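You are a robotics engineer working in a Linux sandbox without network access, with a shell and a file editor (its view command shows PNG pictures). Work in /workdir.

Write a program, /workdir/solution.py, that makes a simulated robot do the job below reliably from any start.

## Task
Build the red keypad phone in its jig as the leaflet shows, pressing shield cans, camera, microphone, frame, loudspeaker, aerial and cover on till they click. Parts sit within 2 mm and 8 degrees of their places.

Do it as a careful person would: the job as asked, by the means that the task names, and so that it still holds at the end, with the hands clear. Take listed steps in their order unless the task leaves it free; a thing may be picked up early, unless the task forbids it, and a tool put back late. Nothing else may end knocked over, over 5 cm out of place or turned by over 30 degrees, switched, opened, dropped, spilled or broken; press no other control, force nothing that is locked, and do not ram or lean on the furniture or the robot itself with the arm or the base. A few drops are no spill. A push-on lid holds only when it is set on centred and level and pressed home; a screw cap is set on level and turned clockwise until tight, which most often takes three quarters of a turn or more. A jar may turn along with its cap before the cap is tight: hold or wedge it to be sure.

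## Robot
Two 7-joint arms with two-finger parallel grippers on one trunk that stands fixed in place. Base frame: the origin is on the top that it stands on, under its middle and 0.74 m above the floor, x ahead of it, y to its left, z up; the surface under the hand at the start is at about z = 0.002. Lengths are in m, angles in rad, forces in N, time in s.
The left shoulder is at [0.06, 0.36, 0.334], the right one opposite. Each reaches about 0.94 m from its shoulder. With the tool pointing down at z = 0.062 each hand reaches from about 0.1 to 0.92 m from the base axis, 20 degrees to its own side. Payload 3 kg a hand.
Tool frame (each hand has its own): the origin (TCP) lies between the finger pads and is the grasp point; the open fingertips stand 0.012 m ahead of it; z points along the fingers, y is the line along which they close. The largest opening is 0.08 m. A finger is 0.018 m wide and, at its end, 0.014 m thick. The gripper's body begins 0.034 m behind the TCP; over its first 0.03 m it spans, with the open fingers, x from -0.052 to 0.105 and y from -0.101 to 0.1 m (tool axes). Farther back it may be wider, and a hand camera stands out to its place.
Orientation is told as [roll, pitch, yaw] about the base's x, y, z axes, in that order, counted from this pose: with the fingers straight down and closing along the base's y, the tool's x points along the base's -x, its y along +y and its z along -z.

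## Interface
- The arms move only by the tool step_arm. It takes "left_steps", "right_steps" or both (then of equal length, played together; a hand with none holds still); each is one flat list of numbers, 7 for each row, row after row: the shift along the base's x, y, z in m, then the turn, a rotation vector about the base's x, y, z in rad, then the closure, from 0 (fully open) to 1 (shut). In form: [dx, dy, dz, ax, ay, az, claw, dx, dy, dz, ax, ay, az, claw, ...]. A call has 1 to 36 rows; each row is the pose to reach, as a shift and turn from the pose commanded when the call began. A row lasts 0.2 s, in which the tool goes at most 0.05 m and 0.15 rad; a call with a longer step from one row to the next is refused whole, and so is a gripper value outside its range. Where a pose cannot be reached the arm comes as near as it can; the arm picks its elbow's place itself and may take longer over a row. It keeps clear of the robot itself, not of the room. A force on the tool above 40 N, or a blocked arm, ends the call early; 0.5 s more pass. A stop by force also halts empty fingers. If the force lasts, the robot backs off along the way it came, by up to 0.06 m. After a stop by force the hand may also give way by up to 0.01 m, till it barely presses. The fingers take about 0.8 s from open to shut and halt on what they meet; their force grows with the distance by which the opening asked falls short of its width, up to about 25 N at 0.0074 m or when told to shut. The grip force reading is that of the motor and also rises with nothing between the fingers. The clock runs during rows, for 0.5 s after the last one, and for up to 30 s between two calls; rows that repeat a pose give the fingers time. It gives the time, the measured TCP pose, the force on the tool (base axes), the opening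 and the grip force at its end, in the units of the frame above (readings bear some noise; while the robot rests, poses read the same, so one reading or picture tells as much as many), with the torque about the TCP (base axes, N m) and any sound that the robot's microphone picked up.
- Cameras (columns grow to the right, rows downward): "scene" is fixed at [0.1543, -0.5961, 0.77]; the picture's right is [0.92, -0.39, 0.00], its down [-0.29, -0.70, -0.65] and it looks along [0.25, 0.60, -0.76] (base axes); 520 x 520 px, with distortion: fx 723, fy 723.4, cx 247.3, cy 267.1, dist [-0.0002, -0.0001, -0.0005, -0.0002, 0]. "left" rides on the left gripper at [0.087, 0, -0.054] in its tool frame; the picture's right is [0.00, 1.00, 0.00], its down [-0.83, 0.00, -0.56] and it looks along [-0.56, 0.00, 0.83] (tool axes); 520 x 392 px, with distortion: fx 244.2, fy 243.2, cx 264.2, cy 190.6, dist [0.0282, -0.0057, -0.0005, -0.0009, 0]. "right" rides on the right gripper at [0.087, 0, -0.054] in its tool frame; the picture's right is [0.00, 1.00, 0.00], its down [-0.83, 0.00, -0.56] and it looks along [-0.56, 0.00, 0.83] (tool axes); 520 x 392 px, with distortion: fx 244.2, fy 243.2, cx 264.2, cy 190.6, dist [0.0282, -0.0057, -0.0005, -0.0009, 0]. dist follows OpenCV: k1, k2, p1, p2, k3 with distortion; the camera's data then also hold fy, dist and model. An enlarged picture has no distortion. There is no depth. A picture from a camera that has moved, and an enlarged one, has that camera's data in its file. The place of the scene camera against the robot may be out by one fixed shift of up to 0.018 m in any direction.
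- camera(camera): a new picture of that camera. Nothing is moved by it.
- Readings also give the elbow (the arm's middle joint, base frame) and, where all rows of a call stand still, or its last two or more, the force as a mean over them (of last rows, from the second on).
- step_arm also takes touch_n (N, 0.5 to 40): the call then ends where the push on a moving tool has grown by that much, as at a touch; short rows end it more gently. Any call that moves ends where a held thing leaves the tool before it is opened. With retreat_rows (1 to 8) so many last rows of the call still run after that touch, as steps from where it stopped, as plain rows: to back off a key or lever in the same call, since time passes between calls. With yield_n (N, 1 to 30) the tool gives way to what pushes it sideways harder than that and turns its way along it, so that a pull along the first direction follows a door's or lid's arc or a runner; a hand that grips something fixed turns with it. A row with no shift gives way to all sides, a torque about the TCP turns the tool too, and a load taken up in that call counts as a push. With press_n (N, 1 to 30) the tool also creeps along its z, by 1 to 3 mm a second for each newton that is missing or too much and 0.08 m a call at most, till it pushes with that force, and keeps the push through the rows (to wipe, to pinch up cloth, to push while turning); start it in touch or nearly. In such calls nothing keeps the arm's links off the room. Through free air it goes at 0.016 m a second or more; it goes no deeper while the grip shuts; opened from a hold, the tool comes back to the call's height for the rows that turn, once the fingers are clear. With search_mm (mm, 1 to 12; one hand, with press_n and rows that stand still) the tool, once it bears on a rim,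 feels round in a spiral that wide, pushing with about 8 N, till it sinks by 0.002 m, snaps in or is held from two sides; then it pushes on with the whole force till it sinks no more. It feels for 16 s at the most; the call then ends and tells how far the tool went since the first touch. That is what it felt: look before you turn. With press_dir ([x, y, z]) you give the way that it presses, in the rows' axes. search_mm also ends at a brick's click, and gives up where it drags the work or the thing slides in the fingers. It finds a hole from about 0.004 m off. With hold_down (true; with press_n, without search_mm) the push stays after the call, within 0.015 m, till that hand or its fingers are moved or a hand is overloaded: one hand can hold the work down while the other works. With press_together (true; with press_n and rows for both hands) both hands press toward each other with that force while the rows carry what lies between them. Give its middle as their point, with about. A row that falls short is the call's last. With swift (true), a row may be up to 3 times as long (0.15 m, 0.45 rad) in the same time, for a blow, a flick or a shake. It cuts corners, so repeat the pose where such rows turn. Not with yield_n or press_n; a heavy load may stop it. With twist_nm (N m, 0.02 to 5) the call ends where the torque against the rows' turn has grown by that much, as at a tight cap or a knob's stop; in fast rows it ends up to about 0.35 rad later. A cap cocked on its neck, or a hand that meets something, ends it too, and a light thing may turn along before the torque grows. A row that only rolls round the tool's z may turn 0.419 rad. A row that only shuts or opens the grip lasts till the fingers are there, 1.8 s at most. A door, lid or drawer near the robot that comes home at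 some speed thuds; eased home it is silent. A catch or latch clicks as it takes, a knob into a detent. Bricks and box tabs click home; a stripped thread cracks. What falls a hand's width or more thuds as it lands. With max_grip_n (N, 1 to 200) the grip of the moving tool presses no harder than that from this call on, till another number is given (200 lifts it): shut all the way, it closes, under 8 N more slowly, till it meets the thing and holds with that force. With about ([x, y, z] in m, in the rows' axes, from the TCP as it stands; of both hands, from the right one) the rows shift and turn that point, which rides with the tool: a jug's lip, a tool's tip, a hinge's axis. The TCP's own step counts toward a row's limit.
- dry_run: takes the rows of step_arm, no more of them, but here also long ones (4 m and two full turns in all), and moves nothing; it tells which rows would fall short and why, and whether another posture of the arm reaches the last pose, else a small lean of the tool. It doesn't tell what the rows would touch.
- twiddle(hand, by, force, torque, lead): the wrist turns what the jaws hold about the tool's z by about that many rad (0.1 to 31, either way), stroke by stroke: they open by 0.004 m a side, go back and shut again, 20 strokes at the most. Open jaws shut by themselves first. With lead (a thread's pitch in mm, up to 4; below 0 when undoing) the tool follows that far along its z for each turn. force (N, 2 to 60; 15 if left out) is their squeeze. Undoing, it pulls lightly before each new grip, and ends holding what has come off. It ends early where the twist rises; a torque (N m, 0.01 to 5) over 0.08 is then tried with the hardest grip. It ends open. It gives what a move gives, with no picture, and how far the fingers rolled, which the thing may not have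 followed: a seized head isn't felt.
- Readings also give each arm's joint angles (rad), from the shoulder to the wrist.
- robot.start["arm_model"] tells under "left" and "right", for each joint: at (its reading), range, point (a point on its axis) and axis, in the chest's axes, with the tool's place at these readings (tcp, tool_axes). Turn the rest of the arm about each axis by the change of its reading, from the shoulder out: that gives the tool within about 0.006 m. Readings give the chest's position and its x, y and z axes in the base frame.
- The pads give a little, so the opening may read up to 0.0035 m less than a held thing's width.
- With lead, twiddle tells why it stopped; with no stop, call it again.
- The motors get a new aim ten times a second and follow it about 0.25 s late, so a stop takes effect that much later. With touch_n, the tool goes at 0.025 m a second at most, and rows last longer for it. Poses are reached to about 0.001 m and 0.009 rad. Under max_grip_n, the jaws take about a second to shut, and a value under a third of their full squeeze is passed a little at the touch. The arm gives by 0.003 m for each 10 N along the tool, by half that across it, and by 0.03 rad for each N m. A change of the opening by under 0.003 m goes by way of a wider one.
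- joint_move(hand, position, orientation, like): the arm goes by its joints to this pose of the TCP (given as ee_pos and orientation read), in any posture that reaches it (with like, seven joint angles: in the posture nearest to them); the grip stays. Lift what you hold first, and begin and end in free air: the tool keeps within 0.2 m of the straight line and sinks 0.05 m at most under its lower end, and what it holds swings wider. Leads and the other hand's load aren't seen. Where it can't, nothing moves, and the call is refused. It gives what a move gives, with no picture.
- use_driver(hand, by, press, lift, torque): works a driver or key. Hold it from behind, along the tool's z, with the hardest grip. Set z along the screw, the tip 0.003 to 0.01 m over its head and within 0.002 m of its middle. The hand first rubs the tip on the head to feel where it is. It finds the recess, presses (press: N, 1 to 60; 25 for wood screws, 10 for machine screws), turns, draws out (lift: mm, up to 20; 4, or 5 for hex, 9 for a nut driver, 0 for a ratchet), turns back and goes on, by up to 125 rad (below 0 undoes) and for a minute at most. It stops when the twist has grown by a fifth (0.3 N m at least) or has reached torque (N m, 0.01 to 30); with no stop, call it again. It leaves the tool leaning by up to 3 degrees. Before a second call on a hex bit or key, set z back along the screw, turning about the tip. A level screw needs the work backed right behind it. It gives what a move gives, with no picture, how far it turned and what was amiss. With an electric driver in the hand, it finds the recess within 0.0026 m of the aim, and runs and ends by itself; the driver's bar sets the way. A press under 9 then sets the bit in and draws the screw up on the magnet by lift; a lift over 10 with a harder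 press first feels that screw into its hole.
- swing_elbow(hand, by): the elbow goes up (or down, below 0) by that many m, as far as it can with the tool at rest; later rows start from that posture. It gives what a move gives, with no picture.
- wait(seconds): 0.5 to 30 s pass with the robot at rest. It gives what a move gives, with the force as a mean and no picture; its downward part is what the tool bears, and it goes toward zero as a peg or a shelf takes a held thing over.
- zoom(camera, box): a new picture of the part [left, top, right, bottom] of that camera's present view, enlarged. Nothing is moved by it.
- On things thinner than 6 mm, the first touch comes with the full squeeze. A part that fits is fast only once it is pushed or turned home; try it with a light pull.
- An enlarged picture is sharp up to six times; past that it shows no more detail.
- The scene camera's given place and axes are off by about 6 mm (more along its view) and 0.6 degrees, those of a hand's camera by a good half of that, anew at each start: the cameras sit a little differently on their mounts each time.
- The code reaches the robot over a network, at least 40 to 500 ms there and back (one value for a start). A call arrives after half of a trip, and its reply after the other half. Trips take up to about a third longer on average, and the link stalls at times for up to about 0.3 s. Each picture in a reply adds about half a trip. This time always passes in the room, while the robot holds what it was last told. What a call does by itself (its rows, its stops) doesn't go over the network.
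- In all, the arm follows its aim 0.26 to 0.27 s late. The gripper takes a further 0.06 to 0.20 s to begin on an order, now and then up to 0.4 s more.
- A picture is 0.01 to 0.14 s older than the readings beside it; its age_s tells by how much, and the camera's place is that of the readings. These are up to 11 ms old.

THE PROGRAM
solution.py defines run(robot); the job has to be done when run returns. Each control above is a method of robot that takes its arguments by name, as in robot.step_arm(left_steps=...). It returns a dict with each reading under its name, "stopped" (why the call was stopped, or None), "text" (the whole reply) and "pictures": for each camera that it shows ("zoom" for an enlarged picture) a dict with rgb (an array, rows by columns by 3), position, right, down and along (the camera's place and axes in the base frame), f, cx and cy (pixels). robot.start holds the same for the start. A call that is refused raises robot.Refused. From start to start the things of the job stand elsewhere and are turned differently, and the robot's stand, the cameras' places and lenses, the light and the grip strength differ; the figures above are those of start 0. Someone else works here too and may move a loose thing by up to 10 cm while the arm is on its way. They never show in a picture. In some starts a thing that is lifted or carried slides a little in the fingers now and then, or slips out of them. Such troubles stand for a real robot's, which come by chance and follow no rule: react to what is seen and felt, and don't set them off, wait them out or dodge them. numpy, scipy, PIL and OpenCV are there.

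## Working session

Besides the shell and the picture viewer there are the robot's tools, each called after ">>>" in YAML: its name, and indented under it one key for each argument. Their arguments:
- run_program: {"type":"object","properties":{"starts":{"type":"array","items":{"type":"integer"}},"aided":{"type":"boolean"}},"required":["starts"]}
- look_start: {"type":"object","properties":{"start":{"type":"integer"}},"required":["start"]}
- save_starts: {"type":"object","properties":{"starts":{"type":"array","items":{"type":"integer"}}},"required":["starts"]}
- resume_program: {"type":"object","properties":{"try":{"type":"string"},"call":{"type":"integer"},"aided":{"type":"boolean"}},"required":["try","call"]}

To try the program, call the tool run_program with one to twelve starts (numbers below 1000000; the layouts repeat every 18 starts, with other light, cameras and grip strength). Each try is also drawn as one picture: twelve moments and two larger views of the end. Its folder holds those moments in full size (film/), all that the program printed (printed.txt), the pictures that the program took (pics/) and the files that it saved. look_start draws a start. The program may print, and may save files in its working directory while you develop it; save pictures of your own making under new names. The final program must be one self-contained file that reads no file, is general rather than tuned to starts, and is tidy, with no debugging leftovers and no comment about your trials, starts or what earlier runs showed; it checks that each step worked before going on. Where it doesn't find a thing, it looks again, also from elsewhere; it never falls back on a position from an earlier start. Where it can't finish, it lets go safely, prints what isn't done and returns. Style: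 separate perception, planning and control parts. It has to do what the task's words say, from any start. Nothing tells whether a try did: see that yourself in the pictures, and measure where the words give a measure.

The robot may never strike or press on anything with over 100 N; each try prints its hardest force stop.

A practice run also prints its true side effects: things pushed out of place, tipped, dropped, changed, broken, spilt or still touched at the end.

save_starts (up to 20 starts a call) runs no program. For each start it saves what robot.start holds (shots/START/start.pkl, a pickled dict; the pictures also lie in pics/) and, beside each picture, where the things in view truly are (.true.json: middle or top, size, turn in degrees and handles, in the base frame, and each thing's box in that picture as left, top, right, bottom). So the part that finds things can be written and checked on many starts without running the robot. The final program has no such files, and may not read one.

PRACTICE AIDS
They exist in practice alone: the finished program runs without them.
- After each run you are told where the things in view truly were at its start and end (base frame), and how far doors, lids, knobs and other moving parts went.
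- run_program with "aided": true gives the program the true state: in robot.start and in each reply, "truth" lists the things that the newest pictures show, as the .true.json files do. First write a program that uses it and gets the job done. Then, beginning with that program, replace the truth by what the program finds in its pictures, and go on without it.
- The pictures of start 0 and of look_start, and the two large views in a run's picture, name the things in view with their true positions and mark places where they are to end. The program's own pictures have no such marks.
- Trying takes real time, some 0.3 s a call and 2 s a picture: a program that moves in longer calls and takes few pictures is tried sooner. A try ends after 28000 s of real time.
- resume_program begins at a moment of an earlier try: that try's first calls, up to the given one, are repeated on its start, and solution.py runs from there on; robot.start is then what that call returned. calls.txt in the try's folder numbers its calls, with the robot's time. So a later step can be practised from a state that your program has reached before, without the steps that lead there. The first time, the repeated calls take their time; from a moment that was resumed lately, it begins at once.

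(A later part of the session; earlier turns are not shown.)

```bash
cd /workdir && cat src/c_see.py src/d_find.py
```

```text
# ======================================================================================
# Perception: hand cameras
# ======================================================================================

PICTURE = np.array([520, 392])
NOMINAL_FOCAL = 244.0
NOMINAL_MOUNT = np.array([[0, -0.8271, -0.5621, 86.5], [1, 0, 0, 0], [0, -0.5621, 0.8271, -53.7], [0, 0, 0, 1]])
MAT_BLUE = np.array([46, 107, 130])


def is_blue(rgb):
    red, green, blue = np.moveaxis(np.asarray(rgb, np.float32), -1, 0)
    return (blue > 1.8 * red) & (green > 1.7 * red) & (blue > green) & (blue > 30)


def is_green(rgb):
    red, green, blue = np.moveaxis(np.asarray(rgb, np.float32), -1, 0)
    return (green > 1.35 * red) & (green > 1.08 * blue) & (green > 30)


class Eye:
    """A hand camera: how it sits on its tool, and how its reported place differs from the tool's readings."""

    def __init__(self):
        self.mount = NOMINAL_MOUNT.copy()
        self.focal_gain = 1.0
        self.colour_gain = np.ones(3)
        self.differences, self.blues = [], np.zeros((0, 3))

    def balance(self, rgb):
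        """Sets the colour gains by the blue mat, where the picture shows some of it."""
        pixels = rgb[::6, ::6]
        self.blues = np.vstack([self.blues, pixels[is_blue(pixels)]])
        if len(self.blues) > 200:
            self.colour_gain = MAT_BLUE / np.median(self.blues, axis=0)

    def tool_pose(self, picture, reading):
        """The tool's pose from the camera's reported place, which is steadier than the reading."""
        camera = np.eye(4)
        axes = np.array([picture["right"], picture["down"], picture["along"]]).T
        camera[:3, :3], camera[:3, 3] = Rotation.from_matrix(axes).as_matrix(), 1000 * np.array(picture["position"])
        expected = reading @ NOMINAL_MOUNT
        self.differences.append(np.r_[camera[:3, 3] - expected[:3, 3], rotvec(camera @ inverse(expected))])
        bias = np.mean(self.differences, axis=0)
        camera[:3, :3] = pose(turn=-bias[3:])[:3, :3] @ camera[:3, :3]
        return shifted(camera, -bias[:3]) @ inverse(NOMINAL_MOUNT)


class View:
    """One enlarged picture, with the pose of the tool and the opening of the fingers at the time."""

    def __init__(self, picture, eye, tool, opening):
        self.image = log_colour(picture["rgb"] * eye.colour_gain)
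        self.focal, self.centre = picture["f"], np.array([picture["cx"], picture["cy"]])
        self.eye, self.tool, self.opening = eye, tool, opening

    @property
    def camera(self):
        return self.tool @ self.eye.mount

    def project(self, points):
        local = apply(inverse(self.camera), points)
        return local[..., :2] / np.maximum(local[..., 2:], 1.0) * self.focal * self.eye.focal_gain + self.centre

    def pixel_size(self, point):
        return np.linalg.norm(point - self.camera[:3, 3]) / self.focal

    def sees(self, points, margin=3):
        """Whether the points lie in the picture, and not behind a finger."""
        pixels = self.project(points)
        inside = np.all((pixels > margin) & (pixels < PICTURE - 1 - margin), axis=-1)
        start = self.eye.mount[:3, 3]
        rays = apply(inverse(self.tool), points) - start
        half = self.opening / 2
        for side, (width, thickness, z0, z1) in itertools.product((-1, 1), [(9.5, 15, -12, 12.3), (14, 32, -45, -8)]):
            corners = np.array([[-width, side * (half + 0.6), z0], [width, side * (half + thickness), z1]])
            crossings = (corners.reshape(2, *[1] * (rays.ndim - 1), 3) - start) / (rays + 1e-9)
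            enter, leave = crossings.min(0).max(-1), crossings.max(0).min(-1)
            inside &= (enter > leave) | (enter > 0.995)
        return inside

    def sample(self, pixels, blur=0.0):
        image = cv2.GaussianBlur(self.image, (0, 0), blur) if blur > 0.6 else self.image
        return cv2.remap(image, pixels.astype(np.float32), None, cv2.INTER_LINEAR, borderMode=cv2.BORDER_REPLICATE)

    def shows(self, test, points):
        """Whether the points, in rows and columns, are in view and their colour passes the test."""
        return self.sees(points) & test(np.exp(self.sample(self.project(points), 0.8)) - 20)


# ======================================================================================
# Perception: fitting a model's edges to pictures
# ======================================================================================

LEVEL = np.array([50, 50, 1e-3, 1e-5, 1e-5, 1.0])  # how far a fit may go: shift along and turn about x, y, z
UPRIGHT = np.array([50, 50, 50, 1e-5, 1e-5, 1.0])
FREE = np.array([50, 50, 50, 1.0, 1.0, 1.0])


class Trace:
    """The strength of the picture's edges along short lines across a model's visible edges."""

    HALF = 14
    FAINT = 0.025

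    def __init__(self, model, T, view, reach, cover=()):
        eye = view.camera[:3, 3]
        points = apply(T, model.points)
        seen = view.sees(points) & ~model.hides(model.points, apply(inverse(T), eye))
        for other, place in cover:
            seen &= ~other.hides(apply(inverse(place), points), apply(inverse(place), eye))
        self.view, self.index, points = view, np.flatnonzero(seen), points[seen]
        self.pixels = view.project(points)
        outward = model.normals[seen] @ T[:3, :3].T
        along = unit(view.project(points + 0.1 * np.cross(T[:3, 2], outward)) - self.pixels)
        self.across = along[:, ::-1] * [1, -1]
        self.across *= np.sign(np.sum(self.across * (view.project(points + 0.1 * outward) - self.pixels), 1))[:, None]
        self.pixel_size = view.pixel_size(T[:3, 3])
        self.step = max(0.7, reach / self.pixel_size / (self.HALF - 3))
        self.offsets = np.arange(-self.HALF, self.HALF + 1) * self.step
        local = apply(inverse(view.camera), points)
        slope = np.c_[self.across * view.focal, -np.sum(self.across * (self.pixels - view.centre), 1)] / local[:, 2:]
        slope = slope @ view.camera[:3, :3].T
        self.jacobian = np.c_[slope, np.cross(points - T[:3, 3], slope)]
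        self.strength = np.zeros((len(points), len(self.offsets)))
        if len(points):
            lines = self.pixels[:, None] + self.across[:, None] * self.offsets[:, None]
            sideways = np.array([-1.5, 0, 1.5])[:, None, None, None] * self.step * along[:, None]
            taps = view.sample((lines + sideways).reshape(-1, len(self.offsets), 2), 0.5 * self.step)
            gradient = gaussian_filter1d(taps.reshape(3, *lines.shape[:2], 3).mean(0), 1.0, axis=1, order=1)
            contrast = model.contrasts[seen][:, None]
            signed = np.maximum(-np.sum(gradient * contrast, -1), 0)
            self.strength = np.where(contrast.any(-1), signed, np.linalg.norm(gradient, axis=-1))

    def peaks(self):
        """Per line, 0 to 1 at each local peak of the edge strength, and 0 elsewhere."""
        s = self.strength
        peak = (s >= np.roll(s, 1, 1)) & (s > np.roll(s, -1, 1))
        peak[:, [0, -1]] = False
        return peak * s**2 / (s**2 + self.FAINT**2) * np.sqrt(s / (s.max(1, keepdims=True, initial=0) + 1e-9))

    def nearest(self, window):
        """Per line, the offset in pixels and the weight of the best edge within about the window."""
        spread = max(window / self.pixel_size, 1.5)
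        merit = self.peaks() * np.exp(-0.5 * (self.offsets / spread) ** 2)
        rows, best = np.arange(len(merit)), np.clip(merit.argmax(1), 1, 2 * self.HALF - 1)
        before, here, after = (self.strength[rows, best + k] for k in (-1, 0, 1))
        between_steps = np.clip((before - after) / (2 * (before - 2 * here + after) - 1e-9), -0.5, 0.5)
        return self.offsets[best] + between_steps * self.step, merit[rows, best]


def moved(T, change):
    """T shifted and turned about its own origin, in base axes."""
    out = pose(turn=change[3:]) @ T
    out[:3, 3] = T[:3, 3] + change[:3]
    return out


def sweep(model, T, views, reach, cover=()):
    """The best pose on a grid of shifts and turns within the thing's own plane."""
    steps = np.linspace(-reach, reach, 11)
    turns = steps * min(1 / model.radius, 0.2 / reach) if model.symmetry else [0.0]
    grid = np.array(list(itertools.product(steps, steps, turns)))
    changes = np.c_[grid[:, :2] @ T[:3, :2].T, grid[:, 2:] * T[:3, 2]]
    score = -1e-3 * np.linalg.norm(grid, axis=1)
    for view in views:
        trace = Trace(model, T, view, 1.3 * reach, cover)
        merit = gaussian_filter1d(trace.peaks(), 1.2, axis=1, mode="constant")
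        cells = np.round(changes @ trace.jacobian.T / trace.step).astype(int) + trace.HALF
        score += merit[np.arange(len(merit)), np.clip(cells, 0, 2 * trace.HALF)].sum(1)
    return moved(T, changes[score.argmax()])


@dataclass
class Fit:
    pose: np.ndarray
    support: float  # share of the visible edges that the pictures show
    likeness: float  # share of the visible faces that have their colour
    visible: float  # share of the edges in view

    @property
    def score(self):
        return self.support * self.likeness


def fit(model, T, views, reach=3.0, freedom=LEVEL, cover=(), axes=np.eye(4)):
    """Refines a pose that is out by up to about reach. The freedom is given along the axes."""
    start, spin = T, np.kron(np.eye(2), axes[:3, :3])
    stiffness = spin @ np.diag((freedom * [1, 1, 1, 1, 1, 1 if model.symmetry else 1e-3]) ** -2) @ spin.T
    while reach > 0.7:
        T = sweep(model, T, views, reach, cover)
        reach /= 3
    for window in (0.7, 0.5, 0.35, 0.25):
        rows, targets, weights = [], [], []
        for view in views:
            trace = Trace(model, T, view, 2.5 * window, cover)
            offsets, merit = trace.nearest(window)
            noise = max(0.25, 0.8 * trace.pixel_size) / trace.pixel_size
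            rows.append(trace.jacobian / noise), targets.append(offsets / noise), weights.append(merit)
        rows, targets, weights = np.vstack(rows), np.concatenate(targets), np.concatenate(weights)
        gone = np.r_[T[:3, 3] - start[:3, 3], rotvec(T @ inverse(start))]
        change = np.zeros(6)
        for _ in range(4):
            w = weights / (1 + (targets - rows @ change) ** 2) / 4
            change = np.linalg.solve(rows.T * w @ rows + stiffness, rows.T * w @ targets - stiffness @ gone)
        T = moved(T, change)
    visible = len(weights) / len(model.points) / len(views)
    return Fit(T, float(weights.mean()) if len(weights) else 0.0, likeness(model, T, views, cover), visible)


def colour_match(seen, expected):
    """0 to 1: how alike two log colours are. Brightness counts for little."""
    difference = seen - expected
    brightness = difference.mean(-1)
    tint = difference - brightness[..., None]
    return 1 / (1 + (np.sum(tint**2, -1) / 0.25**2 + brightness**2 / 0.6**2) ** 2 / 4)


def likeness(model, T, views, cover=()):
    matches = []
    points = apply(T, model.face_points)
    for view in views:
        eye = view.camera[:3, 3]
        seen = view.sees(points) & ~model.hides(model.face_points, apply(inverse(T), eye))
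        for other, place in cover:
            seen &= ~other.hides(apply(inverse(place), points), apply(inverse(place), eye))
        if seen.any():
            colours = view.sample(view.project(points[seen])[None], 1.0)[0]
            matches.append(colour_match(colours, model.colours[model.face_owners[seen]]))
    return float(np.concatenate(matches).mean()) if matches else 0.0


def along_sight(T, view, rise):
    """T moved along the line of sight until it is higher by the rise."""
    ray = T[:3, 3] - view.camera[:3, 3]
    return shifted(T, ray * rise / ray[2])


def resolve(model, T, views, cover=(), heights=(0, -4, 4, -8, 8, -12, 12)):
    """The pose from several pictures, given one that suits the first but may be at a wrong height or slope."""
    starts = [along_sight(T, views[0], h) for h in heights if -3 < T[2, 3] + h < 32]
    fits = []
    for start in starts or [T]:
        fits.append(fit(model, fit(model, start, views, 2.0, UPRIGHT, cover).pose, views, 0.7, FREE, cover))
        if fits[-1].support > 0.75:
            break
    return max(fits, key=lambda f: f.score)


def calibrate(model, T, views):
    """Sets the mount and the focal length of the camera by pictures of a thing whose height is known."""
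    eye, height = views[0].eye, T[2, 3]

    def place(unknowns):
        eye.mount, eye.focal_gain = NOMINAL_MOUNT @ pose(unknowns[:3], unknowns[3:6]), 1 + unknowns[6]
        return flat(*unknowns[7:9], height, unknowns[9])

    def misses(unknowns):
        there = place(unknowns)
        out = [w * np.sum(across * (view.project(apply(there, points)) - pixels), 1)
               for view, points, pixels, across, w in edges]
        return np.concatenate([*out, unknowns[:7] / [8, 8, 8, 0.02, 0.02, 0.02, 0.004]])

    unknowns = np.r_[np.zeros(7), T[:2, 3], yaw_of(T)]
    for reach, rises in ((8.0, (0, -2.5, 2.5, -5, 5, -7.5, 7.5)), (2.0, (0, -1.5, 1.5)), (0.7, (0,))):
        edges, T = [], place(unknowns)
        for view in views:
            alone = max((fit(model, along_sight(T, view, rise), [view], reach, UPRIGHT) for rise in rises),
                        key=lambda f: f.support)
            trace = Trace(model, alone.pose, view, 0.7)
            offsets, merit = trace.nearest(0.3)
            pixels = trace.pixels + trace.across * offsets[:, None]
            weight = merit * trace.pixel_size / 0.25 * (alone.support > 0.55)
            edges.append((view, model.points[trace.index], pixels, trace.across, weight))
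        unknowns = least_squares(misses, unknowns, loss="soft_l1", x_scale="jac").x
    return fit(model, place(unknowns), views, 0.7)
# ======================================================================================
# Perception: searching for a model anywhere in the pictures from one camera place
# ======================================================================================


class Sheet:
    """The pictures from one camera place, laid out on a level plane. Rows run along y, columns along x."""

    PLANE = 10.0
    DIRECTIONS = 8

    def __init__(self, views, middle, half_size, cell):
        self.views, self.cell, self.eye = views, cell, views[0].camera[:3, 3]
        self.corner = np.array(middle[:2]) - half_size
        size = np.ceil(2 * np.broadcast_to(half_size, 2) / cell / 8).astype(int) * 8
        self.image, self.valid = np.zeros((*size[::-1], 3), np.float32), np.zeros(size[::-1], bool)
        corners = np.float32([(0, 0), (size[0], 0), size, (0, size[1])]) / 4 + np.float32(size) * 3 / 8
        coarse = self.ground(np.moveaxis(np.mgrid[3.5:size[1]:8, 3.5:size[0]:8][::-1], 0, -1))
        for view in views:
            seen = np.kron(view.sees(coarse, margin=6), np.ones((8, 8), bool))
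            warp = cv2.getPerspectiveTransform(corners, np.float32(view.project(self.ground(corners))))
            self.image[seen] = cv2.warpPerspective(view.image, warp, tuple(map(int, size)), borderMode=cv2.BORDER_REPLICATE,
                                                   flags=cv2.INTER_LINEAR | cv2.WARP_INVERSE_MAP)[seen]
            self.valid |= seen
        self.levels = {}

    def ground(self, cells):
        xy = self.corner + cells * self.cell
        return np.concatenate([xy, np.full((*xy.shape[:-1], 1), self.PLANE)], axis=-1)

    def level(self, shrink):
        """The sheet at a coarser scale, and per direction how clear an edge lies at or next to each cell."""
        if shrink not in self.levels:
            image = cv2.resize(self.image, None, fx=1 / shrink, fy=1 / shrink, interpolation=cv2.INTER_AREA)
            valid = cv2.erode(np.uint8(self.valid[::shrink, ::shrink]), np.ones((3, 3)))
            gx, gy = (cv2.Sobel(image, cv2.CV_32F, k, 1 - k, scale=1 / 8) for k in (1, 0))
            xx, xy, yy = ((a * b).sum(-1) for a, b in ((gx, gx), (gx, gy), (gy, gy)))
            edges = []
            for angle in np.arange(self.DIRECTIONS) * 2 * np.pi / self.DIRECTIONS:
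                along = (xx - yy) * np.float32(np.cos(angle)) + 2 * xy * np.float32(np.sin(angle))
                edge = np.maximum(along / (xx + yy + 0.045**2), 0) * valid
                edges.append(np.uint8(40 * edge + 60 * cv2.dilate(edge, np.ones((3, 3)))))
            self.levels[shrink] = image, valid, edges
        return self.levels[shrink]

    def maps(self, model, cells_per_radius):
        """The scale that suits the model, and at that scale the maps of edges and of the model's colours."""
        shrink = int(np.clip(2 ** np.round(np.log2(model.radius / cells_per_radius / self.cell)), 1, 8))
        image, valid, edges = self.level(shrink)
        return shrink, edges, [np.uint8(100 * colour_match(image, shade) * valid) for shade in model.template[3]]

    def direction(self, normals):
        angles = np.arctan2(normals[..., 1], normals[..., 0])
        return np.round(angles / np.pi * self.DIRECTIONS).astype(int) % self.DIRECTIONS

    def search(self, model, rest, count):
        """The likeliest level poses of a thing whose underside is at about the height rest, with their scores."""
        shrink, edges, faces = self.maps(model, 22)
        rows, columns = edges[0].shape
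        top = rest + model.patches[0].z
        scale = (self.eye[2] - self.PLANE) / (self.eye[2] - top) / self.cell / shrink
        pad = int(model.radius * scale) + 2
        edges, faces = ([np.pad(m, pad).astype(np.uint16) for m in maps] for maps in (edges, faces))
        points, normals, spots, _, shade_of = model.template

        def total(maps, which, offsets):
            sums = np.zeros((rows, columns), np.uint16)
            for k, (x, y) in zip(which, np.round(offsets[:, :2] * scale).astype(int) + pad):
                sums += maps[k][y:y + rows, x:x + columns]
            return sums.astype(np.float32) / (100 * len(which))

        period = 2 * np.pi / model.symmetry if model.symmetry else 1e-3
        best, yaws = np.zeros((2, rows, columns), np.float32)
        for yaw in np.linspace(0, period, int(period * model.radius * scale / 2.2) + 1, endpoint=False):
            turn = flat(0, 0, 0, yaw)
            score = total(edges, self.direction(apply(turn, normals)), apply(turn, points))
            score *= total(faces, shade_of, apply(turn, spots))
            yaws[score > best] = yaw
            np.maximum(best, score, out=best)
        found = []
        for _ in range(count):
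            row, column = np.unravel_index(best.argmax(), best.shape)
            ray = self.ground(np.array([column, row]) * shrink + (shrink - 1) / 2) - self.eye
            middle = self.eye + ray * (top - self.eye[2]) / ray[2]
            found.append((float(best[row, column]), flat(*middle[:2], rest, yaws[row, column])))
            cv2.circle(best, (int(column), int(row)), int(0.6 * model.radius * scale) + 1, 0, -1)
        return found

    def rate(self, model, maps, turns, places):
        """Scores for many poses, given as rotation matrices (n, 3, 3) and positions (n, 3)."""
        shrink, edges, faces = maps
        points, normals, spots, _, shade_of = model.template

        def cells(local):
            rays = local @ turns.transpose(0, 2, 1) + (places - self.eye)[:, None]
            xy = self.eye[:2] + rays[..., :2] * (self.PLANE - self.eye[2]) / rays[..., 2:]
            return ((xy - self.corner) / self.cell + 0.5) / shrink

        def mean(layers, which, at):
            at = np.clip(at.astype(int), 0, np.array(layers[0].shape[::-1]) - 1)
            return np.array(layers)[which, at[..., 1], at[..., 0]].mean(1) / 100

        at = cells(points)
        along = cells(points + np.cross(UP, normals)) - at
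        return mean(edges, self.direction(along[..., ::-1] * [1, -1]), at) * mean(faces, shade_of, cells(spots))


def close_sheet(view, model, T, spare):
    """A sheet of one picture, round a thing at T."""
    eye = view.camera[:3, 3]
    stretch = (eye[2] - Sheet.PLANE) / (eye[2] - T[2, 3] - model.size[2])
    return Sheet([view], eye + stretch * (T[:3, 3] - eye), stretch * (model.radius + spare), model.radius / 44)


def hunt(model, T, views, cover=()):
    """The pose of a thing that may lie aslant near T, by trying many poses and narrowing down on the best."""
    random = np.random.default_rng(0)
    sheets = [close_sheet(view, model, T, 25) for view in views]
    ray = T[:3, 3] - sheets[0].eye
    spread = np.array([1.0, 1.0, 6.0, 0.35, 0.35, 0.15])
    guesses = random.normal(0, spread, (6000, 6)) + [0, 0, 3, 0, 0, 0]
    for detail, rounds in ((11, (0.4, 0.3, 0.2)), (22, (0.15, 0.1, 0.06))):
        maps = [sheet.maps(model, detail) for sheet in sheets]
        for share in rounds:
            turns = Rotation.from_rotvec(guesses[:, 3:]).as_matrix() @ T[:3, :3]
            places = T[:3, 3] + guesses[:, :3] + guesses[:, 2:3] * [*ray[:2] / ray[2], 0]
            places += model.size[2] * (T[:3, 2] - turns[:, :, 2])
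            score = np.prod([sheet.rate(model, m, turns, places) for sheet, m in zip(sheets, maps)], axis=0)
            best = np.argsort(-score)[:150]
            guesses = np.vstack([guesses[best], np.repeat(guesses[best], 12, 0) + random.normal(0, share * spread, (1800, 6))])
    fits = []
    for i in best[::25]:
        start = pose(places[i])
        start[:3, :3] = turns[i]
        fits.append(fit(model, fit(model, start, views, 1.0, FREE, cover).pose, views, 0.7, FREE, cover))
    return max(fits, key=lambda f: f.score)


def corner_likeness(model, T, view):
    """How well the corners show the thing's colour; it tells which way a cut corner points."""
    body = model.patches[0]
    pixels = view.project(apply(T, np.c_[0.92 * body.outline, np.full(len(body.outline), body.z)]))
    return float(colour_match(view.sample(pixels[None])[0], model.colours[0]).mean())


def measure(model, T, views, cover=()):
    """The pose of a thing near T from two pictures, the steeper one first."""
    result = resolve(model, T, views, cover)
    if model.symmetry == 1 and model.radius < 20:
        turned = fit(model, result.pose @ flat(0, 0, 0, np.pi), views, 0.7, FREE, cover)
        result = max(result, turned, key=lambda f: f.support + corner_likeness(model, f.pose, views[0]))
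    if result.support < 0.65 and model.radius < 20:
        result = max(result, resolve(model, T @ flat(0, 0, 0, np.pi / 2), views, cover), key=lambda f: f.score)
    if result.support < 0.65:
        result = max(result, hunt(model, T, views, cover), key=lambda f: f.score)
    return result


def laid_flat(model, T, views, levels, cover=()):
    """A pose that is level but for noise, fitted as level, and on one of the levels if it is near that."""
    if tilt_of(T) > max(0.025, 0.7 / model.radius):
        return T
    T = fit(model, levelled(T), views, 0.7, UPRIGHT, cover).pose
    rise = min(np.array(levels) - T[2, 3], key=abs)
    return fit(model, along_sight(T, views[-1], rise), views[-1:], 0.7, LEVEL, cover).pose if abs(rise) < 1 else T


def align(model, T, looks, cover):
    """Fits a thing of known height in the last picture of two looks, and shifts the looks till they agree on it."""
    fits = [fit(model, T, views[-1:], 1.5, LEVEL, cover) for views in looks]
    if any(result.support < 0.5 or result.visible < 0.08 for result in fits):
        return T
    agreed = between(fits[0].pose, fits[1].pose, 0.65)
    for result, views in zip(fits, looks):
        for view in views:
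            view.tool = agreed @ inverse(result.pose) @ view.tool
    return agreed


def measure_held(model, view, held):
    """Fits a part in the fingers, in the tool's frame. As they close it may ride up, but hardly across."""
    freedom = np.array([0.2, 1, 3, 0.1, 0.1, 0.3]) if model.radius < 25 else np.array([3, 3, 3, 0.05, 0.05, 0.1])
    fits = []
    for rise, reach in ((0, 1.5), (-1.5, 1.5), (1.5, 1.5), (0, 4)):
        fits.append(fit(model, view.tool @ pose((0, 0, rise)) @ held, [view], reach, freedom, axes=view.tool))
        if fits[-1].support > 0.7:
            break
    best = max(fits, key=lambda f: f.support)
    return replace(best, pose=inverse(view.tool) @ best.pose)
```

```bash
cd /workdir && cat src/d_survey.py src/e_kin.py
```

```text
# ======================================================================================
# Perception: the bench
# ======================================================================================

TALLEST, LEAFLET_SLOPE = 275.0, 1.38


def sightings(model, sheets, rest, enough=0.6):
    """The places where the pictures may show the thing, as (score, pose), the likeliest first."""
    found = []
    for sheet in list(sheets):
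        for match, T in sheet.search(model, rest, 3):
            views = [view for view in sheet.views if view.sees(model.rim(T)).mean() > 0.1]
            if views and match > 0.25:
                result = fit(model, T, views, 1.5 + model.radius / 20)
                found.append((match * result.score, result.pose))
        if any(score > enough for score, _ in found):
            sheets.insert(0, sheets.pop(sheets.index(sheet)))
            break
    return sorted(found, key=lambda sighting: -sighting[0])


def apart(A, B):
    return np.linalg.norm(A[:2, 3] - B[:2, 3])


def is_low(rgb):
    """Nothing tall on the bench is blue or green."""
    return is_green(rgb) | ((rgb[..., 2] > 1.6 * rgb[..., 0]) & (rgb[..., 2] > 60))


def covers(model, T, points, margin=0.0):
    """Whether the points lie over or under the thing's outline, grown by the margin."""
    local = apply(inverse(levelled(T)), np.concatenate([points[..., :2], 0 * points[..., :1]], axis=-1))
    return np.all(np.abs(local[..., :2]) < model.size[:2] / 2 + margin, axis=-1)


def top_of(model, T):
    return T[2, 3] + model.size[2] + model.radius * np.sin(tilt_of(T))


class Ground:
    """Where the mats lie, where they are bare, and what stands tall on them."""

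    CELL = 2.5
    CORNER = np.array([0.0, -1000.0])
    SHAPE = (400, 800)

    def __init__(self, views):
        self.views = views
        xy = np.moveaxis(np.indices(self.SHAPE), 0, -1) * self.CELL + self.CORNER
        self.points = np.dstack([xy, np.full(self.SHAPE, MAT_TOP)])
        self.blue, self.green = (self._large_areas(test) for test in (is_blue, is_green))
        self.blue_mat, self.green_mat = self._hull(self.blue), self._hull(self.green)

    def _large_areas(self, test):
        seen = np.any([view.shows(test, self.points) for view in self.views], axis=0)
        labels, _ = label(binary_opening(seen, iterations=2))
        return (labels > 0) & (np.bincount(labels.ravel())[labels] * self.CELL**2 > 9000)

    def _hull(self, cells):
        hull = np.zeros(self.SHAPE, np.uint8)
        if cells.any():
            cv2.fillConvexPoly(hull, cv2.convexHull(np.int32(np.argwhere(cells)[:, ::-1])), 1)
        return hull > 0

    def cell_of(self, points):
        cells = np.round((points[..., :2] - self.CORNER) / self.CELL).astype(int)
        return tuple(np.moveaxis(np.clip(cells, 0, np.array(self.SHAPE) - 1), -1, 0))

    def height_at(self, points):
        cells = self.cell_of(points)
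        return MAT_TOP * (self.blue_mat[cells] | self.green_mat[cells])

    def tall_things(self, flat_things, where):
        """Heights at the points of all that hides the mats and is not known to be flat."""
        blue_zone, green_zone = (np.maximum.accumulate(mat, axis=0) for mat in (self.blue_mat, self.green_mat))
        green_zone = np.maximum.accumulate(green_zone[:, ::-1], axis=1)[:, ::-1]
        hidden = (blue_zone | green_zone) & ~self.blue & ~self.green
        for model, T in flat_things:
            hidden &= ~covers(model, T, self.points, 6)
        hidden = binary_opening(hidden, iterations=4)
        ahead = np.cumsum(hidden, axis=0)
        depth = (ahead - np.maximum.accumulate(ahead * ~hidden, axis=0)) * self.CELL
        limit = np.where(blue_zone, np.minimum(LEAFLET_SLOPE * depth, TALLEST), TALLEST * hidden)
        heights = limit[self.cell_of(where)]
        for z in np.arange(TALLEST, 20, -15):
            points = np.dstack([where, np.full(heights.shape, z)])
            past = [view.shows(is_low, points) for view in self.views]
            heights[np.any(past, axis=0) & (heights > z)] = z
        return heights


class Bench:
    """What is known of the things on the bench."""

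    def __init__(self):
        self.jig, self.trays, self.parts = phone_kit()
        self.ground = None
        self.stands = []  # the pedestals that the parts have left

    def loose(self):
        return [part for part in self.parts if not part.fitted]

    def things(self, but=()):
        known = [thing for thing in [self.jig, *self.trays, *self.parts] if thing.pose is not None]
        return [(thing.model, thing.pose) for thing in known if thing not in but] + self.stands

    def neighbours(self, part, T):
        """The other parts that may hide some of this one at T."""
        return [(other.model, other.pose) for other in self.parts if other is not part and other.pose is not None
                and apart(other.pose, T) < other.model.radius + part.model.radius + 8]

    def find_jig(self, sheets):
        leads = sightings(self.jig.model, sheets, MAT_TOP)
        if leads and leads[0][0] > 0.4:
            self.jig.pose = self.jig.model.turned_to(leads[0][1], -np.pi / 2)
        return self.jig.pose is not None

    def find_part(self, part, sheets, least):
        """Takes the best sighting that is at least this good. Of poses that look alike, it keeps the part's own."""
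        leads = [T for score, T in sightings(part.model, sheets, part.rest) if score > least]
        if leads:
            yaw = -np.pi / 2 if part.pose is None else yaw_of(part.pose)
            part.leads = [T for i, T in enumerate(leads) if all(apart(T, before) > 12 for before in leads[:i])][:4]
            part.leads = [part.model.turned_to(T, yaw) for T in part.leads]
            part.pose = part.leads.pop(0)
        return bool(leads)

    def find_trays(self, sheets):
        for tray in self.trays:
            own = [part.pose[:3, 3] for part in self.loose() if part.tray is tray and part.pose is not None]
            leads = [(score * covers(tray.model, T, np.reshape(own, (-1, 3)), -8).sum(), T)
                     for score, T in sightings(tray.model, sheets, MAT_TOP, enough=1.0)]
            score, T = max(leads, key=lambda lead: lead[0], default=(0, None))
            if score > 0.2 * max(len(own), 1):
                tray.pose = tray.model.turned_to(T, -np.pi / 2)

    def take_stock(self, sheets):
        for part in self.parts:
            self.find_part(part, sheets, 0.25)
        self.find_trays(sheets)
        for part in self.parts:
            if part.pose is not None and part.tray and part.tray.pose is not None:
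                part.pose = part.model.turned_to(part.pose, yaw_of(part.tray.pose))

    def blocker(self, part):
        """A loose part that lies on this one or on the jig."""
        for other in self.loose():
            if other is not part and other.pose is not None and other.model.radius < 40:
                rim = other.model.rim(other.pose)
                on_part = other.model.radius < part.model.radius and covers(part.model, part.pose, rim, 3).any()
                if on_part or covers(self.jig.model, self.jig.pose, rim, -1).any():
                    return other
        return None

    def measure_hosts(self, part, looks):
        """Fits the parts that carry others anew, as they shift a little under each press."""
        if part.model.radius > 60:
            align(self.jig.model, self.jig.pose, looks, self.neighbours(self.jig, self.jig.pose) + [(part.model, part.place)])
            return
        part.host.pose = align(part.host.model, part.host.pose, looks, self.neighbours(part.host, part.host.pose))
        log("   host", part.host.name, desc(inverse(self.jig.pose) @ part.host.pose))
        for other in self.parts:
            if other.fitted and other.model.radius < 60:
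                other.pose = other.place
            elif other.fitted and other is not part.host and any(guest.host is other for guest in self.loose()):
                result = fit(other.model, other.pose, [views[-1] for views in looks], 1.0, LEVEL, self.neighbours(other, other.pose))
                log("   host", other.name, desc(inverse(self.jig.pose) @ result.pose), "sup %.2f vis %.2f" % (result.support, result.visible))
                if result.support > 0.5 and result.visible > 0.08:
                    other.pose = between(other.pose, result.pose, 0.6)

    def drop(self, part):
        """Takes a part that was lost in the air to lie on what is under it."""
        T = levelled(part.pose)
        part.pose = at_height(T, np.median(self.heights_under(part, T)))

    def heights_under(self, part, T):
        return depths_in(self.things(but=[part]), self.ground, part.model.rim(T) * [1, 1, 0])


def misfit(part):
    """How far the part's outline lies from its place: sideways, and upward."""
    T = part.model.turned_to(part.pose, yaw_of(part.place))
    off = part.model.rim(T) - part.model.rim(part.place)
    return np.linalg.norm(off.mean(0)[:2]) + part.model.radius * abs(wrap(yaw_of(T) - yaw_of(part.place))) / 2, off[:, 2].max()


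def lies_in_place(part):
    """Whether the part is in its pocket, or, if it has yet to click, in the pocket's mouth."""
    sideways, up = misfit(part)
    slack = 0.25 * min(part.nudges, 2)
    return sideways < 1.7 and up < CLICK_RISE + 1.4 if part.press else max(sideways, up) < 1.2 + slack


def lies_near_place(part):
    sideways, up = misfit(part)
    return sideways < 3.5 and up < 5


# ======================================================================================
# Planning: arm kinematics
# ======================================================================================


def turn_about(axis, angle):
    """Rotation matrices (n, 3, 3) about unit axes (n, 3) by angles (n)."""
    K = np.cross(np.eye(3), axis[..., None, :])
    s, c = np.sin(angle)[..., None, None], np.cos(angle)[..., None, None]
    return np.eye(3) + s * K + (1 - c) * (K @ K)


def angle_about(axis, a, b):
    """Angle about the axis that takes a to b; both stand square to it."""
    return np.arctan2(np.sum(axis * np.cross(a, b), -1), np.sum(a * b, -1))


class Kinematics:
    """Forward and closed-form inverse kinematics of one arm, from the robot's arm model."""

    def __init__(self, model, chest):
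        self.at = np.array(model["at"])
        self.limits = np.array(model["range"])
        self.axes = unit(np.array(model["axis"]))
        self.points = apply(chest, 1000 * np.array(model["point"]))
        self.axes = self.axes @ chest[:3, :3].T
        self.tool = np.eye(4)
        self.tool[:3, :3] = Rotation.from_matrix(np.array(model["tool_axes"]).T).as_matrix()
        self.tool[:3, 3] = 1000 * np.array(model["tcp"])
        self.tool = chest @ self.tool
        shoulder, upper, elbow, wrist, _, flange = self.points[1:]
        self.shoulder = shoulder
        self.upper_arm, self.forearm = np.linalg.norm(elbow - shoulder), np.linalg.norm(wrist - elbow)
        along = self.tool[:3, 2]
        self.wrist_back = (self.tool[:3, 3] - wrist) @ along
        aside = self.tool[:3, 3] - wrist - self.wrist_back * along
        self.wrist_aside = np.linalg.norm(aside)
        upper_axis = unit(upper - shoulder)
        fore_axis = self.axes[4] * np.sign(self.axes[4] @ (elbow - wrist))
        self.upper_offset = np.arccos(upper_axis @ unit(elbow - shoulder))
        self.fore_offset = np.arccos(fore_axis @ unit(elbow - wrist))
        plane = np.cross(fore_axis, shoulder - wrist)
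        natural = [upper_axis, plane, fore_axis, np.cross(along, aside), along]
        self.signs = [np.sign(a @ b) for a, b in zip(self.axes[2:], natural)]

    def forward(self, q):
        """Joint points (n, 7, 3), joint axes (n, 7, 3) and tool poses (n, 4, 4) for angles (n, 7)."""
        q = np.atleast_2d(q)
        R, t = np.tile(np.eye(3), (len(q), 1, 1)), np.zeros((len(q), 3))
        points, axes = [], []
        for i in range(7):
            points.append(R @ self.points[i] + t)
            axes.append(R @ self.axes[i])
            R = turn_about(axes[i], q[:, i] - self.at[i]) @ R
            t = points[i] - R @ self.points[i]
        tools = np.tile(np.eye(4), (len(q), 1, 1))
        tools[:, :3, :3], tools[:, :3, 3] = R @ self.tool[:3, :3], R @ self.tool[:3, 3] + t
        return np.stack(points, 1), np.stack(axes, 1), tools

    def postures(self, T, steps=120):
        """All joint angles (n, 7) within the limits that reach T, sampled round the tool's axis."""
        phi = np.tile(np.linspace(0, 2 * np.pi, steps, endpoint=False), 4)[:, None]
        branch = np.tile(np.repeat([1.0, -1.0], steps), 2)[:, None]
        flip = np.repeat([1.0, -1.0], 2 * steps)[:, None]
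        along = np.broadcast_to(T[:3, 2], (len(phi), 3))
        aside = np.cos(phi) * T[:3, 0] + np.sin(phi) * T[:3, 1]
        wrist = T[:3, 3] - self.wrist_back * along - self.wrist_aside * aside
        span = np.linalg.norm(self.shoulder - wrist, axis=1, keepdims=True)
        back = (self.shoulder - wrist) / span
        a, b = self.upper_arm, self.forearm
        with np.errstate(invalid="ignore"):
            at_wrist = np.arccos((b * b + span**2 - a * a) / (2 * b * span)) + self.fore_offset
            at_shoulder = np.arccos((a * a + span**2 - b * b) / (2 * a * span)) + self.upper_offset
            u, v = np.sum(back * aside, 1, keepdims=True), np.sum(back * along, 1, keepdims=True)
            lean = np.arctan2(v, u) + branch * np.arccos(np.cos(at_wrist) / np.hypot(u, v))
        fore = np.cos(lean) * aside + np.sin(lean) * along
        plane = unit(np.cross(fore, back))
        upper = -np.cos(at_shoulder) * back + np.sin(at_shoulder) * np.cross(back, plane)
        wanted = [s * w for s, w in zip(self.signs, [upper, plane, fore, np.cross(along, aside), along])]
        wanted = [flip * unit(np.cross(self.axes[0], upper))] + wanted + [T[:3, 0]]
        held = list(self.axes[1:]) + [self.tool[:3, 0]]
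        R, q = np.tile(np.eye(3), (len(phi), 1, 1)), np.zeros((len(phi), 7))
        for i in range(7):
            axis = R @ self.axes[i]
            angle = angle_about(axis, R @ held[i], wanted[i])
            R = turn_about(axis, angle) @ R
            middle = self.limits[i].mean()
            q[:, i] = middle + wrap(self.at[i] + angle - middle)
        return q[self.joint_room(q) > 0]

    def joint_room(self, q):
        """How far the joint nearest to a limit stands from it."""
        return np.minimum(q - self.limits[:, 0], self.limits[:, 1] - q).min(-1)
```

```bash
cd /workdir && cat src/f_plan.py
```

```text
# ======================================================================================
# Planning: keeping clear. Arms are balls; all clearances are counted beyond a margin.
# ======================================================================================

TIP = 12.3  # from the TCP to the fingertips
TRAVEL_HEIGHT = 55.0  # of the TCP: the fingertips then clear all that lies flat on the bench
ROOM_MARGIN, SELF_MARGIN = 3.0, 18.0
CLUTTER = 17.0  # the height of things that lie about
HAND_BALLS = np.array([(0, y, -68, 34) for y in (-68, -34, 0, 34, 68)]
                      + [(x, y, -46, 12) for x in (-16, 16) for y in (-89, 89)]
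                      + [(92, 0, -65, 21), (55, 0, -88, 20), (-38, 0, -61, 22), (0, -64, -128, 28)]
                      + [(0, 0, -125, 50), (0, 0, -165, 50), (0, 0, -235, 50)])
FINGER_BALLS = np.array([(0, y, z, r) for y in (-44, 0, 44) for z, r in ((-24, 16), (0, 11))])
NOBODY = np.array([[[0, 0, 1e4, 0]]])


class Room:
    """The walls, and a height map of what stands tall on the bench."""

    CELL = 5.0
    CORNER = np.array([50.0, -800.0, 0.0])
    SHAPE = (150, 360, 76)

    def __init__(self):
        self.ground = np.moveaxis(np.indices(self.SHAPE[:2]), 0, -1) * self.CELL + self.CORNER[:2]
        self.far_wall = self.left_wall = self.heights = self.distances = None
        self.clutter = np.full(self.SHAPE[:2], CLUTTER)

    def furnish(self, far_wall, left_wall, heights):
        self.far_wall, self.left_wall, self.heights = far_wall, left_wall, heights
        free = np.arange(self.SHAPE[2]) * self.CELL >= heights[..., None]
        self.distances = (distance_transform_edt(free).astype(np.float32) - 0.5) * self.CELL

    def strew(self, things, ground):
        """Notes the height of what lies flat on the bench, and a ball's radius round it."""
        self.clutter = np.where(ground.green_mat[ground.cell_of(self.ground)], CLUTTER, MAT_TOP)
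        for model, T in things:
            near = covers(model, T, self.ground, 22)
            self.clutter[near] = np.maximum(self.clutter[near], top_of(model, T))

    def over_clutter(self, points):
        cells = np.moveaxis((points - self.CORNER)[..., :2] / self.CELL, -1, 0)
        return points[..., 2] - map_coordinates(self.clutter, cells, order=0, mode="nearest")

    def distance(self, points):
        cells = np.moveaxis((points - self.CORNER) / self.CELL, -1, 0)
        things = map_coordinates(self.distances, cells, order=1, mode="nearest")
        return np.minimum(things, np.minimum(self.far_wall - points[..., 0], self.left_wall - points[..., 1]))


def gaps(a, b):
    """Least distance between two sets of balls (n, k, 4), for each of the n postures."""
    apart = np.linalg.norm(a[:, :, None, :3] - b[:, None, :, :3], axis=-1)
    return (apart - a[:, :, None, 3] - b[:, None, :, 3]).min((1, 2))


class Planner:
    """Chooses postures for one arm, and ways between them."""

    def __init__(self, kinematics, room, mast, scene_camera):
        self.kinematics, self.room = kinematics, room
        x, y, top = kinematics.shoulder
        self.stand = np.array([(x, y, top - depth, 72 if depth > 200 else 58) for depth in range(0, 330, 40)]
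                              + [(*mast[:2] + [shift, 0], z, 30) for z in range(20, 700, 45) for shift in (0, 30)]
                              + [(*scene_camera, 50)])[None]
        self.other = NOBODY
        self.load, self.floor = np.zeros((0, 4)), TRAVEL_HEIGHT
        self.refused = np.full((1, 7), 9.0)  # postures that the robot would not take
        self.random = np.random.default_rng(0)

    def carry(self, points=(), floor=TRAVEL_HEIGHT):
        """Takes account of a load, given by points in the tool's frame, and of the height that it needs of the TCP."""
        self.load, self.floor = np.array([(*point, 5) for point in points]).reshape(-1, 4), floor

    def shun(self, q):
        self.refused = np.vstack([self.refused, q])

    def balls(self, q):
        """Balls (n, k, 4) of the upper arm, of the forearm with the hand, and of the fingers; and the tool poses."""
        points, axes, tools = self.kinematics.forward(q)
        shoulder, upper, elbow, wrist = (points[:, i] for i in (1, 2, 3, 4))

        def ball(centre, radius):
            return np.c_[centre, np.full(len(centre), radius)]

        def carried(local):
            centres = np.einsum("nij,kj->nki", tools[:, :3, :3], local[:, :3]) + tools[:, None, :3, 3]
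            return np.dstack([centres, np.tile(local[:, 3], (len(tools), 1))])

        inner = [ball(joint + side * axes[:, i], 62) for joint, i in ((shoulder, 1), (elbow, 3)) for side in (-60, 60)]
        inner += [ball(shoulder + share * (upper - shoulder), 62) for share in (0.4, 0.7)]
        outer = [ball(wrist + share * (elbow - wrist), 60) for share in (0, 0.55, 0.75)]
        outer += [ball(wrist + share * (elbow - wrist) - 72 * axes[:, 5], 52) for share in (0, 0.25)]
        outer = np.concatenate([np.stack(outer, 1), carried(HAND_BALLS)], axis=1)
        return np.stack(inner, 1), outer, carried(np.vstack([FINGER_BALLS, self.load])), tools

    def body(self, q):
        """The balls that the other arm keeps clear of; it gives the shoulder's housings a wide berth."""
        points, axes, _ = self.kinematics.forward(q)
        housings = [[(*points[0, 1] + side * axes[0, 1] + 30 * UP, 88) for side in (-80, 80)]]
        return np.concatenate([*self.balls(q)[:3], self.stand[:, :9], housings], axis=1) + [0, 0, 0, 10]

    def clearance(self, q):
        """Clearances (n, 2) from the room and from the robot itself, and the tool poses."""
        inner, outer, fingers, tools = self.balls(q)
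        whole = np.concatenate([inner, outer, fingers], axis=1)
        room = (self.room.distance(whole[..., :3]) - np.where(whole[..., 3] > 40, 1.15, 1) * whole[..., 3]).min(1)
        room = np.minimum(room, (self.room.over_clutter(outer[..., :3]) - outer[..., 3]).min(1))
        hand = np.concatenate([outer[:, 5:], fingers], axis=1)
        own = [gaps(whole[:, 6:], self.stand), gaps(hand, inner[:, [0, 1, 4, 5]]) + 15,
               gaps(inner[:, 2:], self.stand[:, 9:]), gaps(whole, self.other),
               SELF_MARGIN + 100 * (np.abs(np.atleast_2d(q)[:, None] - self.refused).max(-1).min(1) - 0.2)]
        return np.c_[room - ROOM_MARGIN, np.min(own, axis=0) - SELF_MARGIN], tools

    def postures(self, T):
        """The clear postures that reach T, and how awkward each is."""
        q = self.kinematics.postures(T)
        joint_room = self.kinematics.joint_room(q)
        q, joint_room = q[joint_room > 0.03], joint_room[joint_room > 0.03]
        if not len(q):
            return q, np.zeros(0)
        clear = self.clearance(q)[0]
        snug = (clear - [0, 12]).min(1)
        elbow = self.kinematics.forward(q)[0][:, 3] - self.kinematics.shoulder
        outward = unit((T[:3, 3] - self.kinematics.shoulder) * [1, 1, 0])
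        cost = (np.abs(np.cross(outward, elbow)[:, 2]) / 100 + np.maximum(60 - elbow[:, 2], 0) / 50
                + 4 * np.maximum(1 - joint_room / 0.25, 0) ** 2 + 4 * np.maximum(1 - snug / 35, 0) ** 2 + np.maximum(-snug, 0) / 3
                + 0.5 * np.abs(q[:, 4]) + np.maximum(np.abs(q[:, 2]) - 0.8, 0))
        return q[clear.min(1) > 0], cost[clear.min(1) > 0]

    def rate(self, poses):
        """Postures for the first pose from which the others follow by short moves, and the cost of each."""
        q, cost = self.postures(poses[-1])
        for T in poses[-2::-1]:
            if not len(q):
                break
            before, own = self.postures(T)
            step = np.abs(before[:, None] - q).max(-1)
            onward = np.where(step < 0.45, cost + 3 * step, np.inf).min(1)
            q, cost = before[onward < np.inf], ((own + onward) / 2)[onward < np.inf]
        return q, cost

    def effort(self, poses):
        return self.rate(poses)[1].min(initial=np.inf)

    def is_free(self, start, goal, berth):
        """Whether turning the joints evenly keeps clear, stays high, and keeps near the straight line.

        Away from its ends, the way gives the room a berth.
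        """
        turn = np.abs(goal - start).max()
        shares = np.linspace(0, 1, int(turn / 0.025) + 3)[:, None]
        clear, tools = self.clearance(start + shares * (goal - start))
        path = tools[:, :3, 3]
        off_line = np.linalg.norm(path - path[0] - shares * (path[-1] - path[0]), axis=1)
        wanted = np.minimum(clear[0] + 2 * berth * turn * shares, clear[-1] + 2 * berth * turn * (1 - shares))
        return (np.all(clear > np.minimum(wanted, berth) - 1) and off_line.max() < 150
                and path[:, 2].min() > max(min(path[0, 2], path[-1, 2]) - 40, min(self.floor, *path[[0, -1], 2]) - 3)
                and (-tools[:, 2, 2]).min() > min(-tools[0, 2, 2], -tools[-1, 2, 2], 0.8) - 0.1)

    def waypoints(self, start, goal, spread, count):
        """Clear postures scattered round the way between two others, with the fingers down."""
        found = []
        for share in self.random.uniform(-0.2, 1.2, count).clip(0, 1):
            middle = start + share * (goal - start)
            first, there, last = self.kinematics.forward([start, middle, goal])[2]
            spot = first[:3, 3] + share * (last[:3, 3] - first[:3, 3]) + self.random.normal(0, spread, 3) * [1, 1, 0]
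            height = max(spot[2], self.floor + 4) + abs(self.random.normal(0, 1.5 * spread))
            yaw = yaw_of(there @ FINGERS_DOWN) + self.random.normal(0, spread / 100)
            q, cost = self.postures(tool_down(*spot[:2], height, yaw))
            if len(q):
                found += [q[np.argmin(np.linalg.norm(q - near, axis=1) + 0.15 * cost)] for near in (start, middle, goal)]
        return np.unique(np.reshape(found, (-1, 7)), axis=0)

    def route(self, start, goal, berth, spread, count):
        """The shortest free chain of postures to the goal, over scattered waypoints; None where there is none."""
        nodes = np.vstack([start, goal, self.waypoints(start, goal, spread, count)])
        lengths = np.linalg.norm((nodes[:, None] - nodes) * [1, 1, 1, 1, 1, 1, 0.5], axis=-1)
        lengths = 0.4 + lengths + 0.1 * lengths**2
        free = set()
        for _ in range(4 * count + 1):
            total, onward = dijkstra(lengths, indices=1, return_predecessors=True)
            if np.isinf(total[0]):
                return None
            chain = [0]
            while chain[-1] != 1:
                chain.append(onward[chain[-1]])
            for a, b in zip(chain, chain[1:]):
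                if (a, b) not in free and not self.is_free(nodes[a], nodes[b], berth):
                    lengths[a, b] = lengths[b, a] = np.inf
                    break
                free.add((a, b))
            else:
                return list(nodes[chain[1:]])
        return None

    def stages(self, start, goal, straighten, splits=3):
        """The way to the goal, cut into stages until the tool keeps its height and its slope."""
        middle = (start + goal) / 2
        first, there, last = self.kinematics.forward([start, middle, goal])[2]
        lean = [inverse(levelled_tool(T)) @ T for T in (first, last)]
        off = (first[:3, 3] + last[:3, 3]) / 2 - there[:3, 3]
        wanted = shifted(levelled_tool(there), off * [straighten, straighten, 1]) @ between(*lean, 0.5)
        if splits and (not -5 < off[2] < 2 or straighten * np.linalg.norm(off) > 15 or wanted[:3, 2] @ there[:3, 2] < 0.9995):
            q = self.postures(wanted)[0]
            if len(q):
                q = q[np.linalg.norm(q - middle, axis=1).argmin()]
                return self.stages(start, q, straighten, splits - 1) + self.stages(q, goal, straighten, splits - 1)
        return [goal]

    def low_route(self, start, goal):
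        """A free way on which a load stays low, so that it has not far to fall; None where there is none."""
        for straighten, berth in ((0, 20), (1, 20), (0, 10), (1, 10)):
            way = self.stages(start, goal, straighten)
            if all(self.is_free(a, b, berth) for a, b in zip([start, *way], way)):
                return way
        return None

    def way_to(self, start, poses):
        """Postures that lead to the first of the poses; None where there are none."""
        goals, cost = self.rate(poses)
        cost = cost + 0.6 * np.linalg.norm(goals - start, axis=1)
        for _ in range(4):
            if not np.isfinite(cost).any():
                break
            goal = goals[cost.argmin()]
            way = self.low_route(start, goal) if len(self.load) else None
            log(*(["    low", way and len(way), "floor %.0f" % self.floor] if len(self.load) else []), end="\n" * bool(len(self.load)))
            for search in ((20, 0, 0), (20, 25, 8), (20, 70, 25), (10, 25, 10), (0, 100, 70)):
                way = way or self.route(start, goal, *search)
            if way:
                return way
            cost[np.abs(goals - goal).max(1) < 0.3] = np.inf
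        return None
```

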